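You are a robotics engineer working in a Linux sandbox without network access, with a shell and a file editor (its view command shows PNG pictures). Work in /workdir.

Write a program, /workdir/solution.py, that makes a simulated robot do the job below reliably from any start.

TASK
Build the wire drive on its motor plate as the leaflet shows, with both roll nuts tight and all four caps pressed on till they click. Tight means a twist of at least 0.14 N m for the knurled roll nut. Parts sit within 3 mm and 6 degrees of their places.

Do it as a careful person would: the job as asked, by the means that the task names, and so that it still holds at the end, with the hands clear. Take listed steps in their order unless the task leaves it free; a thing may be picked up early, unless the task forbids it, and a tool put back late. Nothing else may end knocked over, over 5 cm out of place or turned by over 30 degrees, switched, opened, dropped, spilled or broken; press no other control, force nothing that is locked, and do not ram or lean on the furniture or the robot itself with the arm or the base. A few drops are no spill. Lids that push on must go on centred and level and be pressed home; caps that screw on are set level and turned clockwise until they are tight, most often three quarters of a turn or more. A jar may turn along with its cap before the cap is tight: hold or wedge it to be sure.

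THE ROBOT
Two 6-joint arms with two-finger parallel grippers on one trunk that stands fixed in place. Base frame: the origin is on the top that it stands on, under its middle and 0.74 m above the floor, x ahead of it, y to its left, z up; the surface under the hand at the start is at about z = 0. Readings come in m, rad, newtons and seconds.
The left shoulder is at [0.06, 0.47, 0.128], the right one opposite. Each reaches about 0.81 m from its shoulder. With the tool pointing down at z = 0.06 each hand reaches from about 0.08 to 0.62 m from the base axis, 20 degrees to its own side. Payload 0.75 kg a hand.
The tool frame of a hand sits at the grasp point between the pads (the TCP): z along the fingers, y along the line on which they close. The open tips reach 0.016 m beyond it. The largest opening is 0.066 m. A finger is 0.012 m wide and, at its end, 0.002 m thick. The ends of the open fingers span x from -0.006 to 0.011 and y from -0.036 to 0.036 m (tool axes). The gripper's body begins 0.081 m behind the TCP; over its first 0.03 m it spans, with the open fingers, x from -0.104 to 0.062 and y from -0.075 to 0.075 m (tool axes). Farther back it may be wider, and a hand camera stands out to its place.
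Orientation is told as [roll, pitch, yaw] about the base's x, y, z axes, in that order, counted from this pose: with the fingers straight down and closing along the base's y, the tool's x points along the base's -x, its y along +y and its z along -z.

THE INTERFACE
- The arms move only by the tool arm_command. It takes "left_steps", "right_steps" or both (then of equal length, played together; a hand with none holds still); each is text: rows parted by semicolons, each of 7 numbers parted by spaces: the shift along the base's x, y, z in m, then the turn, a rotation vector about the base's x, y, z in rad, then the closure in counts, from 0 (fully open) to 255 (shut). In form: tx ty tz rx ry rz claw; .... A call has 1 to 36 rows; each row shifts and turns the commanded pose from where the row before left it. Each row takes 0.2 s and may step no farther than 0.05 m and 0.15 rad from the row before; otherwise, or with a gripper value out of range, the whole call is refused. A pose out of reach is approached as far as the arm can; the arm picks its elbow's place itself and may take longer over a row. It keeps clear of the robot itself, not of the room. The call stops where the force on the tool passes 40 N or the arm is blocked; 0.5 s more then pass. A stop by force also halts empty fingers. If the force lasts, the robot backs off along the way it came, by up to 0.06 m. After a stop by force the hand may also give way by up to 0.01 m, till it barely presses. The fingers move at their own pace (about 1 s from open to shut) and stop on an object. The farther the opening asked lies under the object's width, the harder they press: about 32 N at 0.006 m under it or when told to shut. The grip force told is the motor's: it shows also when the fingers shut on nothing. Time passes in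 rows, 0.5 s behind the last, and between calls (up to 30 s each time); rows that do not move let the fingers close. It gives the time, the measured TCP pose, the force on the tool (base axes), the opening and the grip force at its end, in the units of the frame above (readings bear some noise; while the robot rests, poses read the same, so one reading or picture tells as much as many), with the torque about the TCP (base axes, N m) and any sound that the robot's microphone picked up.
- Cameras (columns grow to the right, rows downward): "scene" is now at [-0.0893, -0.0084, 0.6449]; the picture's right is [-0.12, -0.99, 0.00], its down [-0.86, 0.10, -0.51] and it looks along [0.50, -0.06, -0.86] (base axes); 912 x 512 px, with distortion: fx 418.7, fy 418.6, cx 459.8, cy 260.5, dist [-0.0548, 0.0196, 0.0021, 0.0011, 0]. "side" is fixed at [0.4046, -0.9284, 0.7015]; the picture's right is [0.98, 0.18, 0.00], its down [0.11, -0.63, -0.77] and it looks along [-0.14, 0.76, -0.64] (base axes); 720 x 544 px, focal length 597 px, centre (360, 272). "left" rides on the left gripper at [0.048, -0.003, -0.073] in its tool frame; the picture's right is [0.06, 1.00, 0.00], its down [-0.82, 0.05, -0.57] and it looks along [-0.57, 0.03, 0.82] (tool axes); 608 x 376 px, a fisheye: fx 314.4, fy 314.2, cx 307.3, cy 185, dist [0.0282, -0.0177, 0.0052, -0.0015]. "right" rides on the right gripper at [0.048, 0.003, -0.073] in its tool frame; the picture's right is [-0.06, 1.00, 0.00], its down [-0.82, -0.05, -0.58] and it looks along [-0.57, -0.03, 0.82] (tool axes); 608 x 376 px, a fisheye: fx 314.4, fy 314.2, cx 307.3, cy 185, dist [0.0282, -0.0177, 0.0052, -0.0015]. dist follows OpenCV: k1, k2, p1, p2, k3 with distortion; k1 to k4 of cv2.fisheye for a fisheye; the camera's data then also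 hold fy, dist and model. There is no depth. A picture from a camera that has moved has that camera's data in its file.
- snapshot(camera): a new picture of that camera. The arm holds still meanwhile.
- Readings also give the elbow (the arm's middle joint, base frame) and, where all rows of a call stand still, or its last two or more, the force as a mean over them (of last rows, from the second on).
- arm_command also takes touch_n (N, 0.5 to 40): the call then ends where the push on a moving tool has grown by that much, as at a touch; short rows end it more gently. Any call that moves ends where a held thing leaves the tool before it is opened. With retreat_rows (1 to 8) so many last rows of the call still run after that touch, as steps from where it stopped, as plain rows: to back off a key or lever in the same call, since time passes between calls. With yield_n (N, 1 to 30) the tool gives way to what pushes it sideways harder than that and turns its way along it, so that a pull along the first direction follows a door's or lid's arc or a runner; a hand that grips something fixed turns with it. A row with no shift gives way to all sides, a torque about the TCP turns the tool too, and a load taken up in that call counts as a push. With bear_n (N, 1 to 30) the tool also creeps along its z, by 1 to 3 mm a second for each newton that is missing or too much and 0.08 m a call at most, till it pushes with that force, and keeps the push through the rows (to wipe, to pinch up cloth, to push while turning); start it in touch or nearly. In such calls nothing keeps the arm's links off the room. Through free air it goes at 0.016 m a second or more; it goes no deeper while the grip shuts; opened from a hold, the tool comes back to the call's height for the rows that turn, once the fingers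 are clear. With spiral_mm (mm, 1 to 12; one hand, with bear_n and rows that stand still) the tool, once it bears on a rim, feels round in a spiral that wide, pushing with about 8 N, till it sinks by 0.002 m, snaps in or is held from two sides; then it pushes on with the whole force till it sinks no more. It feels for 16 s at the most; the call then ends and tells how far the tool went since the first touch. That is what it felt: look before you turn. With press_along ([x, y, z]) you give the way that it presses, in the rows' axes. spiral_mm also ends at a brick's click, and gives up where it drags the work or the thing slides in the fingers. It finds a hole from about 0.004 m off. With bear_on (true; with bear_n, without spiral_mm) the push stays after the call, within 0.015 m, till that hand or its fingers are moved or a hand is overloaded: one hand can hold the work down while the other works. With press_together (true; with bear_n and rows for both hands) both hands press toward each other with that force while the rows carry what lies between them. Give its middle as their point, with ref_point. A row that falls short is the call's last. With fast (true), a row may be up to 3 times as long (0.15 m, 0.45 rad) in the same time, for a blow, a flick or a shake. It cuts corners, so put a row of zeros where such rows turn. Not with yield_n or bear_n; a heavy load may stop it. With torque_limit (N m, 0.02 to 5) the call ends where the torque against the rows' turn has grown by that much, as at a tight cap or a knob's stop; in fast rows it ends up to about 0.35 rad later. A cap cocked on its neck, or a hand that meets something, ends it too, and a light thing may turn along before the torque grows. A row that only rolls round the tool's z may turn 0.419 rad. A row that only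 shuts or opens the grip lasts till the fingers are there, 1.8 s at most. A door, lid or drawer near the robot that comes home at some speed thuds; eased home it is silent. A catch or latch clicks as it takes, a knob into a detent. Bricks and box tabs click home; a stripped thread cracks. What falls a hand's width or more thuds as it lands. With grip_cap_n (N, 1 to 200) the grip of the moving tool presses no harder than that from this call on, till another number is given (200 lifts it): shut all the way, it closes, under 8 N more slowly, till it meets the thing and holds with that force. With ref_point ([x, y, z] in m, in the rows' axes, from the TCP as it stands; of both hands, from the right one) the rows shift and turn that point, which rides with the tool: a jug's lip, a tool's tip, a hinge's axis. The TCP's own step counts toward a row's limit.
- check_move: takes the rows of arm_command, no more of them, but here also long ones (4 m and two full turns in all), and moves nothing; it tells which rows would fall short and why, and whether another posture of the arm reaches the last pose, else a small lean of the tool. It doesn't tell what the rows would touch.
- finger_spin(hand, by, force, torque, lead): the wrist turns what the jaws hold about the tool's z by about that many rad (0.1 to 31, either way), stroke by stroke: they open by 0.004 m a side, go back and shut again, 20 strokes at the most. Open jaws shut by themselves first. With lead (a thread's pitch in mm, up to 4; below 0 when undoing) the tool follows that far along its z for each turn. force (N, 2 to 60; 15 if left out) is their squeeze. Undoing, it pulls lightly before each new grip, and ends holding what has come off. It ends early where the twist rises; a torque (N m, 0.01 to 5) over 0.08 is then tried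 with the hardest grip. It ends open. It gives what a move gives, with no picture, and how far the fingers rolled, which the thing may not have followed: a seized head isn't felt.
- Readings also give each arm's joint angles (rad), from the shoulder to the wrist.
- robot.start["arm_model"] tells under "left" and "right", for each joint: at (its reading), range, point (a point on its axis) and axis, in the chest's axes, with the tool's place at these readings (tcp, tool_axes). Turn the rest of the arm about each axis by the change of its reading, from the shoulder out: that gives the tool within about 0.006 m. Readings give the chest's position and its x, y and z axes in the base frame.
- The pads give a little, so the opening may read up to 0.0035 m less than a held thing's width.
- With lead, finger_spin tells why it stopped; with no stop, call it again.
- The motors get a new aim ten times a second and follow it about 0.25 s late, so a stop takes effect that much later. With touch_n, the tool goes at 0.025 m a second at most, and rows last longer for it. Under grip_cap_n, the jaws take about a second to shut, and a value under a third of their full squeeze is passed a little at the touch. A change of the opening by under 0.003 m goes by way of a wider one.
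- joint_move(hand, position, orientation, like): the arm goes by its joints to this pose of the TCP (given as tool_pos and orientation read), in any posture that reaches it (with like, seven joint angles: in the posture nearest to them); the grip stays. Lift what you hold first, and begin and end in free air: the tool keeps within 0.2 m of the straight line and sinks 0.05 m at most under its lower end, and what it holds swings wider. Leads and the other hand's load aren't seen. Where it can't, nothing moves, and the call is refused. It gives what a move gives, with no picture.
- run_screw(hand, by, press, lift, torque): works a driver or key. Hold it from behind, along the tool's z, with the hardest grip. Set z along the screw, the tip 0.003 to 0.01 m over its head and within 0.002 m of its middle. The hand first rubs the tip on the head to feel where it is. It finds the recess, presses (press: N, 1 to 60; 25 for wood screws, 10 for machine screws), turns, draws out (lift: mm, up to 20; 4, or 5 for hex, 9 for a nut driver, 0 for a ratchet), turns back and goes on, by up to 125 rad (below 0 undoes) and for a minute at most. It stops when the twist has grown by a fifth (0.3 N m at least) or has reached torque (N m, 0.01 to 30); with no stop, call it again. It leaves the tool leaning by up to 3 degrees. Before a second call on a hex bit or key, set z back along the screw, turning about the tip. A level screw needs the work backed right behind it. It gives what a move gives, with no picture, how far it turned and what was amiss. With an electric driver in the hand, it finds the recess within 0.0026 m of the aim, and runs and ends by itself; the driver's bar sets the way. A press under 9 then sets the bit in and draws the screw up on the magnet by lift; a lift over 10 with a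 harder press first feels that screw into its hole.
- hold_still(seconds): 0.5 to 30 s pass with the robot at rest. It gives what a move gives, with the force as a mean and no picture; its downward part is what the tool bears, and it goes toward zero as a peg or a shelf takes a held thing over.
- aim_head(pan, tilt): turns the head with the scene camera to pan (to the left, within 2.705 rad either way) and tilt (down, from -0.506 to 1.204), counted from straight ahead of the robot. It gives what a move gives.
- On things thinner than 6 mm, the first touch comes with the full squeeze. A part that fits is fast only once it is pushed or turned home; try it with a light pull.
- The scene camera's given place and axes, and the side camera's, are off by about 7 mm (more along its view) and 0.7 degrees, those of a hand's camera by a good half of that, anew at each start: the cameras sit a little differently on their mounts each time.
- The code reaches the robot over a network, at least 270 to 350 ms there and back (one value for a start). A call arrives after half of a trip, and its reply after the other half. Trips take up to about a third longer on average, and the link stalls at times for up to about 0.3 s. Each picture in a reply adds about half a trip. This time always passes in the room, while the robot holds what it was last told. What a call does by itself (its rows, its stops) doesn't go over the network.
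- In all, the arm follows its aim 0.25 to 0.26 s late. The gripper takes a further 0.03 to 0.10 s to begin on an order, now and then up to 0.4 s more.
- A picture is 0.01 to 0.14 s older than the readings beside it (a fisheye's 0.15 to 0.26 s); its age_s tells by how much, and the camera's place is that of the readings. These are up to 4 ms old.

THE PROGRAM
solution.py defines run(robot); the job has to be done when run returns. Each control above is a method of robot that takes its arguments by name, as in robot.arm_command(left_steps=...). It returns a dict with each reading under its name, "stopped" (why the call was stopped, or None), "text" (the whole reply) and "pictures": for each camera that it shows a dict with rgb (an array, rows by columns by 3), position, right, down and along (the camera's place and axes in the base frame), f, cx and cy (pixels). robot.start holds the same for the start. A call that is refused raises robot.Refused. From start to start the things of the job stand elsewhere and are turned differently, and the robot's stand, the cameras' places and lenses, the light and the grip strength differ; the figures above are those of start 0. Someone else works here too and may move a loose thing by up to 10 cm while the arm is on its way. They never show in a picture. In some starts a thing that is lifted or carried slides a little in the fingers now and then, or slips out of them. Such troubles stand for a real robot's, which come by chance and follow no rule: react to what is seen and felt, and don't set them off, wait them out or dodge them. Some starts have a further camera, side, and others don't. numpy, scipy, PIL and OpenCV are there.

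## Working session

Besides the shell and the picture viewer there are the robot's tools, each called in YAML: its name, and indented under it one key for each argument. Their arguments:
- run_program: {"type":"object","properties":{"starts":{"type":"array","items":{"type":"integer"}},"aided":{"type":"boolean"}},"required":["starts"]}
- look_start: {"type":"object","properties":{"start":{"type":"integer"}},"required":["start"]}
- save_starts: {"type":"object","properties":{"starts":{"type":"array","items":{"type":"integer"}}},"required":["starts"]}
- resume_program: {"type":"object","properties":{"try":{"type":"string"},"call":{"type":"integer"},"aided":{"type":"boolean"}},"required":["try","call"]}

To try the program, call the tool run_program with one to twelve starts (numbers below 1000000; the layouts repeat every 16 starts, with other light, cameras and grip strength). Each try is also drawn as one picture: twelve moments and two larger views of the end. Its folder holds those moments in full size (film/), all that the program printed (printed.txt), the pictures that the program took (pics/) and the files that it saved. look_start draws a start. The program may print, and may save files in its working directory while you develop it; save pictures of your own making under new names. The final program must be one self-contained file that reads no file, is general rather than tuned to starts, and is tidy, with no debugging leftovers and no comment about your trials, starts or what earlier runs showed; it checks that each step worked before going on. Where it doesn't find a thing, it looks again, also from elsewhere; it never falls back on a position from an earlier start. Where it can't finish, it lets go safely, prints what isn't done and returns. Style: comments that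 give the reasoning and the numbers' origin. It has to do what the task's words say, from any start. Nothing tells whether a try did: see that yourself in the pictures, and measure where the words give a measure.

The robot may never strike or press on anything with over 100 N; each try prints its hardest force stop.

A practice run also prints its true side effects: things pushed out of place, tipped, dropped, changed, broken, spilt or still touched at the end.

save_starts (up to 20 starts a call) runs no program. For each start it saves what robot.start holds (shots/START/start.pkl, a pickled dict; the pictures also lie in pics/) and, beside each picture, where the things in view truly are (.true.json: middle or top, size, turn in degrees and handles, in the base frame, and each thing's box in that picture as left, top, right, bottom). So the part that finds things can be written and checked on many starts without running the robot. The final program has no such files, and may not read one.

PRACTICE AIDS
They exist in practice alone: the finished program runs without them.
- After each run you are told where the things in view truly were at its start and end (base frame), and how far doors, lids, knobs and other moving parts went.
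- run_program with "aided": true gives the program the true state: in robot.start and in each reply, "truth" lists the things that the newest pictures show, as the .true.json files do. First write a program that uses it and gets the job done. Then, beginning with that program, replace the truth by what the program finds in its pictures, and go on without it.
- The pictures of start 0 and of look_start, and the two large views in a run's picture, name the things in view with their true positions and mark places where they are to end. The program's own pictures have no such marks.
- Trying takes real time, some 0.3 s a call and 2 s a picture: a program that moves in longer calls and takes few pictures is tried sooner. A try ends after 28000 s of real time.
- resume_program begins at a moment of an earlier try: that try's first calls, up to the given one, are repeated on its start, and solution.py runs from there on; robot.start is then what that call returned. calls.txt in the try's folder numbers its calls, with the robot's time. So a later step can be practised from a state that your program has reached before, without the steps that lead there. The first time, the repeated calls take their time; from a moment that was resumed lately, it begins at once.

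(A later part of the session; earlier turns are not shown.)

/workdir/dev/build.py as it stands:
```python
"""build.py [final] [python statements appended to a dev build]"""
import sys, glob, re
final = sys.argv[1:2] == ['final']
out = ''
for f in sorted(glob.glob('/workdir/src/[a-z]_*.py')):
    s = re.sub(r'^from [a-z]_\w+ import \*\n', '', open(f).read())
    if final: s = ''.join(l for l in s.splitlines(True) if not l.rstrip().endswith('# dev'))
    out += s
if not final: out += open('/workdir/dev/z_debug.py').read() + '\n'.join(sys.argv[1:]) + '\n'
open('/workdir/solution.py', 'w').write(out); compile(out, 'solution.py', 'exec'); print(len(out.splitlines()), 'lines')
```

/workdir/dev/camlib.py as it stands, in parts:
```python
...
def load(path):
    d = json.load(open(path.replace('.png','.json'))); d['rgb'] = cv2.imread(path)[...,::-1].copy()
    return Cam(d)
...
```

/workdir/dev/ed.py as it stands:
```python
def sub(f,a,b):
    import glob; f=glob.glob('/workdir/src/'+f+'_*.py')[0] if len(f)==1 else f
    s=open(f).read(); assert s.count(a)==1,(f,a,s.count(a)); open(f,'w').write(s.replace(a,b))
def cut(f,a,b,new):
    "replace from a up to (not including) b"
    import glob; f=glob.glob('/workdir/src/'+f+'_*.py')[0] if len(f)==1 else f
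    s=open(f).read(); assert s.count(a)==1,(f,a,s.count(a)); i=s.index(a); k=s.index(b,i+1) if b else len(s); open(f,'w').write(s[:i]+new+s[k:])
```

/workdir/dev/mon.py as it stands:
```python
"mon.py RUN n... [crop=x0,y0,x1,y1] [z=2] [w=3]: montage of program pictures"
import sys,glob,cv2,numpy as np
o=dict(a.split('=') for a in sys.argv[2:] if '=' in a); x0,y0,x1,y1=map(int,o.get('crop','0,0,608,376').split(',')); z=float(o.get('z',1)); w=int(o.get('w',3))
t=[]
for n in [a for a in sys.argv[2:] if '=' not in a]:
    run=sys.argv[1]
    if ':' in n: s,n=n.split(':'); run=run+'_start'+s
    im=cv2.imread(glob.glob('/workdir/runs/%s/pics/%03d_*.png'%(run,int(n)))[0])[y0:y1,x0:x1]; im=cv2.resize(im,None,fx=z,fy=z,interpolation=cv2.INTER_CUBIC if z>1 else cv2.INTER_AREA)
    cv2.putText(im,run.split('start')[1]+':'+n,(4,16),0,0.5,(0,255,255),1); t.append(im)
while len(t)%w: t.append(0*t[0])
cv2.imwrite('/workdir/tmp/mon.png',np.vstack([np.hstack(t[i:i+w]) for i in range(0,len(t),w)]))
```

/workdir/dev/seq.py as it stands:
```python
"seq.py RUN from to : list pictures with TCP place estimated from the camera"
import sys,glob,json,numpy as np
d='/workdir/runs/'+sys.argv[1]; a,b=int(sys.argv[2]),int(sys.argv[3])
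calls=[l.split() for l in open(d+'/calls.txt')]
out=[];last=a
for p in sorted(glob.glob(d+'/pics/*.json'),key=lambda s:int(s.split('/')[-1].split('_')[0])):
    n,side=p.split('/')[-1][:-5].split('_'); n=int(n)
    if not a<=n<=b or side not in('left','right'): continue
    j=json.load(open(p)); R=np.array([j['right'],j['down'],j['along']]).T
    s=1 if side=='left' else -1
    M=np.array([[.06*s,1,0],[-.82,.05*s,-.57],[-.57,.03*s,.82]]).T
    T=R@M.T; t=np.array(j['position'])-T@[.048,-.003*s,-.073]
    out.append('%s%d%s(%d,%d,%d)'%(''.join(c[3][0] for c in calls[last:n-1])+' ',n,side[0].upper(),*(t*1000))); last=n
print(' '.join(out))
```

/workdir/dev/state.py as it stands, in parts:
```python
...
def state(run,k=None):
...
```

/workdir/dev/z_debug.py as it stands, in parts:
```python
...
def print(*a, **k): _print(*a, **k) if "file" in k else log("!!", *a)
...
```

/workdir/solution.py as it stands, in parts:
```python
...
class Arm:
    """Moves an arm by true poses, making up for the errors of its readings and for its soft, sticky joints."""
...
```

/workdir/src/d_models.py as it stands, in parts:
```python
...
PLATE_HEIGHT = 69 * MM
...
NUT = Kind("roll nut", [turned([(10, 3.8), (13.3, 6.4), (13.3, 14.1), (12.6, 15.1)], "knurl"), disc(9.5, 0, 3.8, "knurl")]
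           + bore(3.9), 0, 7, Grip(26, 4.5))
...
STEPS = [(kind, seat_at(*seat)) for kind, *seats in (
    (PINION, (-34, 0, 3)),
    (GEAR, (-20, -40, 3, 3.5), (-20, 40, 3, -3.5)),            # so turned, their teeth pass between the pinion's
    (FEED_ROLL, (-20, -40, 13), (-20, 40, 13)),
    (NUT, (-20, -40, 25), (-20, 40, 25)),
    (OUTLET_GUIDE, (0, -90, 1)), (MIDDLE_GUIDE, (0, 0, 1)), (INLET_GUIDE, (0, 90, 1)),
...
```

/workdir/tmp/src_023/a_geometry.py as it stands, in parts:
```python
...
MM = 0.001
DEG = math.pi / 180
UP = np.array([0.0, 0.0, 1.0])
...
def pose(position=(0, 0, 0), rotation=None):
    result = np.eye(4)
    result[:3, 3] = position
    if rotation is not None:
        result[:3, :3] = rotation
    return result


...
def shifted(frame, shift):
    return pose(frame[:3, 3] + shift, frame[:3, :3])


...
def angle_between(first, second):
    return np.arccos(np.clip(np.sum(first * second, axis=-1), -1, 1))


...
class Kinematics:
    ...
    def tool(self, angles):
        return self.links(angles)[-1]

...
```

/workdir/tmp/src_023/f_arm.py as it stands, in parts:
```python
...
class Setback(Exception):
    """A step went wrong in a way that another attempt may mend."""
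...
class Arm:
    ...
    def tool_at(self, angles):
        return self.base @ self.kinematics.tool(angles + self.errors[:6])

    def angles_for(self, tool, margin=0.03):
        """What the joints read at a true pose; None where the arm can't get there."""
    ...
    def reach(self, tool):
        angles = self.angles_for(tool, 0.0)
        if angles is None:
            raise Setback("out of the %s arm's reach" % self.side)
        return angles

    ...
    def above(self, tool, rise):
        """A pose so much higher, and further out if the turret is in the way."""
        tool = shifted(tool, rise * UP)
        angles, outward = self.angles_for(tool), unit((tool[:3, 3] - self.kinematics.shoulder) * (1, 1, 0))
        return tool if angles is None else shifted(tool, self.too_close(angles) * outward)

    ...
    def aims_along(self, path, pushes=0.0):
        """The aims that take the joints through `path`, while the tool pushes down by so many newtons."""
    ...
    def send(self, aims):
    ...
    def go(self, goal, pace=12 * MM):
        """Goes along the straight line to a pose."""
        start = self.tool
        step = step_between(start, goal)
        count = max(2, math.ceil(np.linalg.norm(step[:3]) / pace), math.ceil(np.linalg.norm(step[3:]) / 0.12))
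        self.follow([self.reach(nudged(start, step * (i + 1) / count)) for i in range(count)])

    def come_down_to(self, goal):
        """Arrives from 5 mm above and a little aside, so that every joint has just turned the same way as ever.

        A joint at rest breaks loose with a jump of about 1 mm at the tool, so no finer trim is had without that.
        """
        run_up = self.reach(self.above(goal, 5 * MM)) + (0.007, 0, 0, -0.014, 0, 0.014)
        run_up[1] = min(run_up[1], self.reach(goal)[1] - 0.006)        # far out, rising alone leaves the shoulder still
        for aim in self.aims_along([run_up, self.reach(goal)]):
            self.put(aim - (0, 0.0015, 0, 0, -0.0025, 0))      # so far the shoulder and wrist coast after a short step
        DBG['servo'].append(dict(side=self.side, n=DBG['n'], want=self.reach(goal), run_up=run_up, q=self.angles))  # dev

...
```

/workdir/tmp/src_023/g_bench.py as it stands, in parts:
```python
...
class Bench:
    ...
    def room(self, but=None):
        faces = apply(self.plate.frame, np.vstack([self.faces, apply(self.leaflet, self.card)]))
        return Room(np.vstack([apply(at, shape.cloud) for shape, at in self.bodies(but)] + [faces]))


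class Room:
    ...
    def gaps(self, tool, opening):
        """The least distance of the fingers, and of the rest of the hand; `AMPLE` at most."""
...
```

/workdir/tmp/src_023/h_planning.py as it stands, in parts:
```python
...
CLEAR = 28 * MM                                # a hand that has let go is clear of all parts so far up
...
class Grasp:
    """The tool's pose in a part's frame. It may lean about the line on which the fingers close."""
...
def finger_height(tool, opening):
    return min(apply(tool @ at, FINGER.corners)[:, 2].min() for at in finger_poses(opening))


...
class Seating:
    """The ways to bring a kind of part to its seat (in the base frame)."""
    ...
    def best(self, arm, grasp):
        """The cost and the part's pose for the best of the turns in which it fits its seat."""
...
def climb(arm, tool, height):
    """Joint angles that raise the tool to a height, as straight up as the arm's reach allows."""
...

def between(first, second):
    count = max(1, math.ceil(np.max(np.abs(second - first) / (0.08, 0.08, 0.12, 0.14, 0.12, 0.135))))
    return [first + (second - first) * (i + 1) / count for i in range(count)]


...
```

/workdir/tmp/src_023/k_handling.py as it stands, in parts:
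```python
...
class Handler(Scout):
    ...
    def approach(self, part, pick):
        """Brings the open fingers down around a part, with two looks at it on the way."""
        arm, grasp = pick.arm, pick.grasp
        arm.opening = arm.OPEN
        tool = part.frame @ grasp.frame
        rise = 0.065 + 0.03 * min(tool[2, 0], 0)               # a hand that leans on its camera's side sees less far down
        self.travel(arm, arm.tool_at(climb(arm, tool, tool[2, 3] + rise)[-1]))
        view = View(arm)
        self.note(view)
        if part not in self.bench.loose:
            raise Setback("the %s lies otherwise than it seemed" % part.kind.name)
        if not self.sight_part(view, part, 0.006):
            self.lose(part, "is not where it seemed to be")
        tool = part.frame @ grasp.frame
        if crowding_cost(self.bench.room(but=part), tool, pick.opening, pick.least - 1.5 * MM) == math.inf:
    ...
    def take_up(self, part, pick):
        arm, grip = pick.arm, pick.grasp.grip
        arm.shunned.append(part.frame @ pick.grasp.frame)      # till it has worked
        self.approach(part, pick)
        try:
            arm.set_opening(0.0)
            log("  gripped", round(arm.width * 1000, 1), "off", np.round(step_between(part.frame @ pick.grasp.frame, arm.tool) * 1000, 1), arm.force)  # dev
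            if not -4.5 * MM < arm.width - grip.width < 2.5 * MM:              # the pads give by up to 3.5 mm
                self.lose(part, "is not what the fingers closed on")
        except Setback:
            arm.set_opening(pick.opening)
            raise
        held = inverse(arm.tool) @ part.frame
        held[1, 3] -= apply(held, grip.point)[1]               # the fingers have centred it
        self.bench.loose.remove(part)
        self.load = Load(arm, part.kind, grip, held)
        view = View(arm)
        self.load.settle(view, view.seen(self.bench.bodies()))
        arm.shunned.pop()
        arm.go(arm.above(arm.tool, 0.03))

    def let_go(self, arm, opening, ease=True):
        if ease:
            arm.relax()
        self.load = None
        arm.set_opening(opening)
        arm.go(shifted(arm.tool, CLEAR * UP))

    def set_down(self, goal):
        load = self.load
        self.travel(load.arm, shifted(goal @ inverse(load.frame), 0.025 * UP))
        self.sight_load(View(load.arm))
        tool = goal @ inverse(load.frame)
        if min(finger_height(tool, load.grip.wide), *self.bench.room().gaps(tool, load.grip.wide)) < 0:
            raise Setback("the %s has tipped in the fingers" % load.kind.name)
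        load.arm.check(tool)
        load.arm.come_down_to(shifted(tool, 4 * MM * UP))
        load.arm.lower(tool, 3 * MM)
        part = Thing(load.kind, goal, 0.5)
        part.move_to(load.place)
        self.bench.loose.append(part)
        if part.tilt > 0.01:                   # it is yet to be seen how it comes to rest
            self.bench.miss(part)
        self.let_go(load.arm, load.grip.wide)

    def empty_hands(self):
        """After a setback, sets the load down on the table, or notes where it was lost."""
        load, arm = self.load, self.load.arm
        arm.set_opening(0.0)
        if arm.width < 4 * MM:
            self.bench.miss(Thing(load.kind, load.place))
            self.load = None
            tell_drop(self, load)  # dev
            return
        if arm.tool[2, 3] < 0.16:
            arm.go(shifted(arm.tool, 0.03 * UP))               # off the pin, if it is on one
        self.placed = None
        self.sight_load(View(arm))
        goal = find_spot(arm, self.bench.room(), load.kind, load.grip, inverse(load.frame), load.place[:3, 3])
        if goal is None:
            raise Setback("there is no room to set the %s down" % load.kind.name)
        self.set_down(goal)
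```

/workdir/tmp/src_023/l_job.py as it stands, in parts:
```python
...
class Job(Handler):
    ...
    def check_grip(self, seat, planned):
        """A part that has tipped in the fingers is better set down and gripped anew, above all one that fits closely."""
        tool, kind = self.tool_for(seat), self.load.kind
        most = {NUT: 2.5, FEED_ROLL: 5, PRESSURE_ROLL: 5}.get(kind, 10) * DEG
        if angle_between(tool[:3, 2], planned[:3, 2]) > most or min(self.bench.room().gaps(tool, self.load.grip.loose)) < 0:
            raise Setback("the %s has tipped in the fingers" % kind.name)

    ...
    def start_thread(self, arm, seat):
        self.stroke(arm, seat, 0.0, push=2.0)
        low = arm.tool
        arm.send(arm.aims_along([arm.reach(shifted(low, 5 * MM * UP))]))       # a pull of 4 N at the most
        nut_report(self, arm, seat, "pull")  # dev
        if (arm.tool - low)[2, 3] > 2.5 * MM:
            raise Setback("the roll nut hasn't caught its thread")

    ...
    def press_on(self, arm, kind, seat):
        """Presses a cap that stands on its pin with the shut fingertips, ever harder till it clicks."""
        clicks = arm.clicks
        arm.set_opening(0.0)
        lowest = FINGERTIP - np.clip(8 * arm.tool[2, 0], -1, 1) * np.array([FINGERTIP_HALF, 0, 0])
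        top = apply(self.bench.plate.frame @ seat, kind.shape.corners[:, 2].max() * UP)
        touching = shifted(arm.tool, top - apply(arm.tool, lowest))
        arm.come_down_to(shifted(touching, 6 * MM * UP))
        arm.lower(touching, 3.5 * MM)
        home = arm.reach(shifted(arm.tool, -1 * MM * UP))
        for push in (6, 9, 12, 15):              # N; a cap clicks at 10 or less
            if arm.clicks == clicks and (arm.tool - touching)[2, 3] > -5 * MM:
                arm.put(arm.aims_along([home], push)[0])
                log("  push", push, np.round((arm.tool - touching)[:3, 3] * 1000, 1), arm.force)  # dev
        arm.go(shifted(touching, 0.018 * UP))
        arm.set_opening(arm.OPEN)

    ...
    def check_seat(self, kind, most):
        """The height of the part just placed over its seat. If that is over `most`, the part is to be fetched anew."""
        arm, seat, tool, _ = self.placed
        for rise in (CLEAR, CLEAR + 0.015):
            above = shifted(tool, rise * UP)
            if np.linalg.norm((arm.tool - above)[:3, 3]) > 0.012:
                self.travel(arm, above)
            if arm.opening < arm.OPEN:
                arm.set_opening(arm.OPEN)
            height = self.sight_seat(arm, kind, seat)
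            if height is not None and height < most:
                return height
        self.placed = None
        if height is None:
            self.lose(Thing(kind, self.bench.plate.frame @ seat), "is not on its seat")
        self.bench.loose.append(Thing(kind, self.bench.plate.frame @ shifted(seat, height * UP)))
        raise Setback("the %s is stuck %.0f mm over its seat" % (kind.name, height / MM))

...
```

```bash
cd /workdir && python3 dev/seq.py 023_start95 100 260 | sed 's/ [ajsc]* / /g'; python3 dev/seq.py 023_start85 70 170 | sed 's/ [ajsc]* / /g'
```

```text
a 102R(412,-337,145) 106R(261,-390,143) 110R(513,-431,144) 113R(191,-301,142) 119L(416,396,94) 126L(416,401,39) 130L(415,399,29) 136L(283,44,141) 140L(285,46,124) 143L(286,45,125) 146L(285,45,126) 161L(286,44,131) 167R(227,-238,96) 174R(228,-240,40) 178R(229,-240,32) 184R(303,9,152) 188R(306,7,135) 191R(306,9,140) 194R(306,8,138) 211R(305,8,133) 217L(283,439,94) 221L(271,462,95) 224L(250,504,95) 231L(249,506,40) 235L(248,507,29) 240L(299,85,149) 244L(301,87,130) 248L(300,86,135)
jsaj 75L(194,308,141) 79L(364,259,141) 83L(147,280,141) 87L(30,182,142) 91L(298,304,142) 95L(136,27,141) 99L(429,441,141) 102R(350,-521,145) 106R(225,-608,144) 110R(34,-259,144) 113R(335,-367,144) 117R(327,-594,144) 121R(230,-344,143) 127L(366,241,83) 131L(388,285,84) 134L(388,292,84) 141L(388,291,41) 145L(387,292,31) 151L(142,-141,140) 155L(145,-140,121) 158L(146,-140,125) 161L(146,-139,124)
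```

```bash
cd /workdir && python3 dev/mon.py 023 95:217 95:221 95:224 85:127 85:131 85:134 w=3 z=0.8
```

```text
(no output)
```

View /workdir/tmp/mon.png

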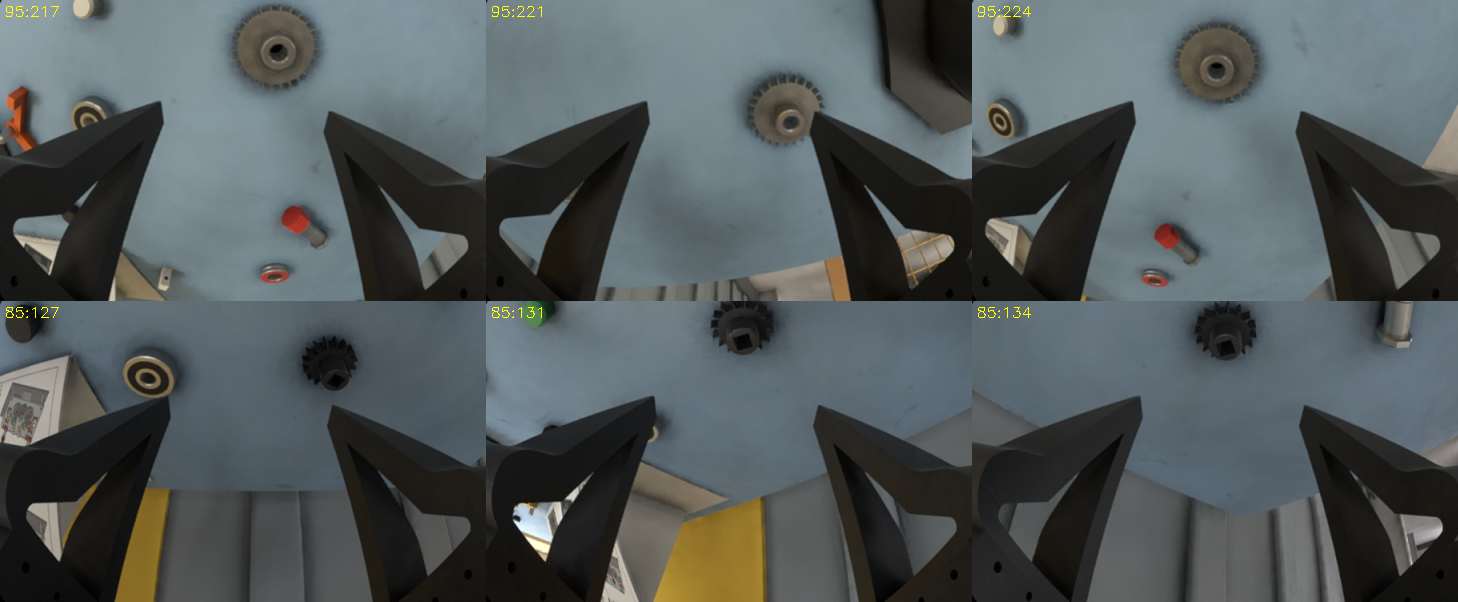

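```bash
cd /workdir/dev && python3 - <<'E'
from ed import *
sub('f','''    def come_down_to(self, goal):
''','''    def rise(self, height):
        """Goes up by a height, or by as much of it as the arm reaches."""
        goals = (self.above(self.tool, share * height) for share in np.linspace(1, 0, 9))
        self.go(next((goal for goal in goals if self.angles_for(goal) is not None), self.tool))

    def comes_up(self):
        """Pulls upwards with 4 N at the most, and tells whether the hand has followed."""
        low = self.tool
        self.send(self.aims_along([self.reach(shifted(low, 5 * MM * UP))]))
        return (self.tool - low)[2, 3] > 2.5 * MM

    def come_down_to(self, goal):
''')
sub('k','arm.go(arm.above(arm.tool, 0.03))','arm.rise(0.03)')
sub('k','arm.go(shifted(arm.tool, CLEAR * UP))','arm.rise(CLEAR)')
sub('k','''        if min(finger_height(tool, load.grip.wide), *self.bench.room().gaps(tool, load.grip.wide)) < 0:
            raise Setback("the %s has tipped in the fingers" % load.kind.name)
''','''        tool = shifted(tool, max(0.0, -finger_height(tool, load.grip.wide)) * UP)
        if min(self.bench.room().gaps(tool, load.grip.wide)) < 0:
            raise Setback("the %s has tipped in the fingers" % load.kind.name)
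''')
sub('k','''        if arm.tool[2, 3] < 0.16:
            arm.go(shifted(arm.tool, 0.03 * UP))               # off the pin, if it is on one
''','''        if self.placed and arm.tool[2, 3] < self.placed.tool[2, 3] + load.kind.lead and not arm.comes_up():
            self.let_go(arm, load.grip.loose)  # it has caught on its pin or thread, and is left there
            return
        if arm.tool[2, 3] < 0.16:
            arm.rise(0.03)                     # off the pin, if it is on one
''')
sub('l','''        if angle_between(tool[:3, 2], planned[:3, 2]) > most or min(self.bench.room().gaps(tool, self.load.grip.loose)) < 0:
''','''        gap = min(self.bench.room().gaps(shifted(tool, 2 * MM * UP), self.load.grip.loose))    # it may drop the last 2 mm
        if angle_between(tool[:3, 2], planned[:3, 2]) > most or gap < 0:
''')
cut('l','''        low = arm.tool
''','''            raise Setback("the roll nut hasn't''','''        if arm.comes_up():
''')
sub('l','arm.go(shifted(touching, 0.018 * UP))','arm.rise(0.018)')
sub('l','''        for push in (6, 9, 12, 15):              # N''','''        for push in (6, 9, 12, 15):            # N''')
sub('l','above = shifted(tool, rise * UP)','above = raised(arm, tool, rise)')
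sub('k','arm.tool_at(climb(arm, tool, tool[2, 3] + rise)[-1])','raised(arm, tool, rise)')
sub('h','''def between(first, second):
''','''def raised(arm, tool, rise):
    """The pose at the top of such a climb."""
    return arm.tool_at(([arm.reach(tool)] + climb(arm, tool, tool[2, 3] + rise))[-1])


def between(first, second):
''')
E
cat t_plan.py
```

```text
from state import *
import time,sys
run=sys.argv[1]; j=state(run,0); b=j.bench
t=time.time(); L=Lookouts(j.arms,b); print('lookouts',len(L.poses),'old',len(j.lookouts.poses),'patches',len(L.patches),'unshown',(~L.shown.any(0)).sum(),'old unshown',(~j.lookouts.shown.any(0)).sum(),'%.1fs'%(time.time()-t))
if run.endswith('13') and len(b.lying(PIVOT_CAP))+len(b.lying(ROLL_CAP))<4: b.loose.append(Thing(PIVOT_CAP if len(b.lying(PIVOT_CAP))<2 else ROLL_CAP,pose((0.112,-0.371,0))))
for kind,seat in STEPS:
    if not b.lying(kind): print('none',kind.name); continue
    part=max(b.lying(kind),key=lambda p:p.frame[1,3]*seat[1,3]); o=''
    for _ in range(4):
        t=time.time(); p=plan_carry(j.arms,b.room(but=part),part,b.plate.frame@seat)
        o+=' | %s c%.1f pick%.1f l%.0f least%.1f %.1fs'%(p.pick.arm.side[0],p.cost,p.pick.cost,p.pick.grasp.lean/DEG,p.pick.least*1e3,time.time()-t)
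        if p.final: break
        part.frame=p.goal
    print(kind.name,o); b.loose.remove(part); b.fitted.append((kind,inverse(b.plate.frame)@p.goal))
```

```bash
cd /workdir/dev && python3 - <<'E'
from ed import *
sub('k','''        if self.placed and arm.tool[2, 3] < self.placed.tool[2, 3] + load.kind.lead and not arm.comes_up():
            self.let_go(arm, load.grip.loose)  # it has caught on its pin or thread, and is left there
''','''        if self.placed and load.kind is NUT and (arm.tool - self.placed.tool)[2, 3] < NUT.lead and not arm.comes_up():
            self.let_go(arm, load.grip.wide)   # it has caught its thread, and is left there
''')
E
cat > t_far.py <<'E'
from state import *
j=state('022_start64',0); b=j.bench; b.loose=[]
for xy in ((0.325,0.05),(0.375,0),(0.375,0.05),(0.425,0),(0.425,0.1),(0.175,0),(0.125,0.15),(0.175,0.25),(0.225,-0.3)):
    b.plate.frame=pose((*xy,PLATE_HEIGHT)); b.fitted=[]; o=[]
    for kind,seat in STEPS:
        S=Seating(b.room(),kind,b.plate.frame@seat); g=kind.grips[0]
        c=[min(S.best(a,Grasp(g,y,l*DEG))[0] for a in j.arms for y in (g.yaws if kind.period>3 else g.yaws[:6])) for l in (0,10,20)]
        o.append('%.0f'%c[0] if c[0]<99 else '(%.0f)'%min(c)); b.fitted.append((kind,seat))
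    print(xy,*o,flush=True)
E
time python3 t_far.py
```

```text
(0.325, 0.05) 1 0 0 2 2 1 1 0 1 0 1 0 3 2 3 2 3 3 3 3
(0.375, 0) 1 0 0 2 2 1 1 0 (2) 0 (3) (3) (4) (4) 3 3 3 3 3 3
(0.375, 0.05) 1 1 0 3 2 2 1 1 1 0 (3) 2 (4) 3 (4) 2 (4) 3 (6) 3
(0.425, 0) (2) 2 2 3 3 2 2 0 (6) 0 (4) (4) (5) (5) (5) (5) (5) (5) (6) (6)
(0.425, 0.1) 1 1 0 3 2 2 1 (3) 1 1 (2) 2 (4) 3 (4) 2 (4) 3 (inf) 3
(0.175, 0) 0 0 0 2 2 1 1 0 1 0 0 0 2 2 2 2 3 3 3 3
(0.125, 0.15) 0 0 0 2 2 1 1 0 1 0 0 0 2 2 2 2 3 3 3 3
(0.175, 0.25) 1 0 0 2 2 1 1 0 1 4 0 0 2 2 2 2 3 3 3 3
(0.225, -0.3) 1 0 0 2 2 1 1 9 1 0 0 0 2 2 2 2 3 3 3 3
real	0m28.838s
user	0m28.351s
sys	0m0.187s
```

```bash
cd /workdir && python3 dev/build.py final && python3 dev/lint.py && python3 dev/build.py && python3 -c "import ast;ast.parse(open('solution.py').read())" && du -sh runs && df -h /workdir | tail -1
```

```text
2352 lines
unused ['run']
self.? []
long []
2517 lines
9.9G	runs
/dev/vda        252G   12G   70G  15% /
```

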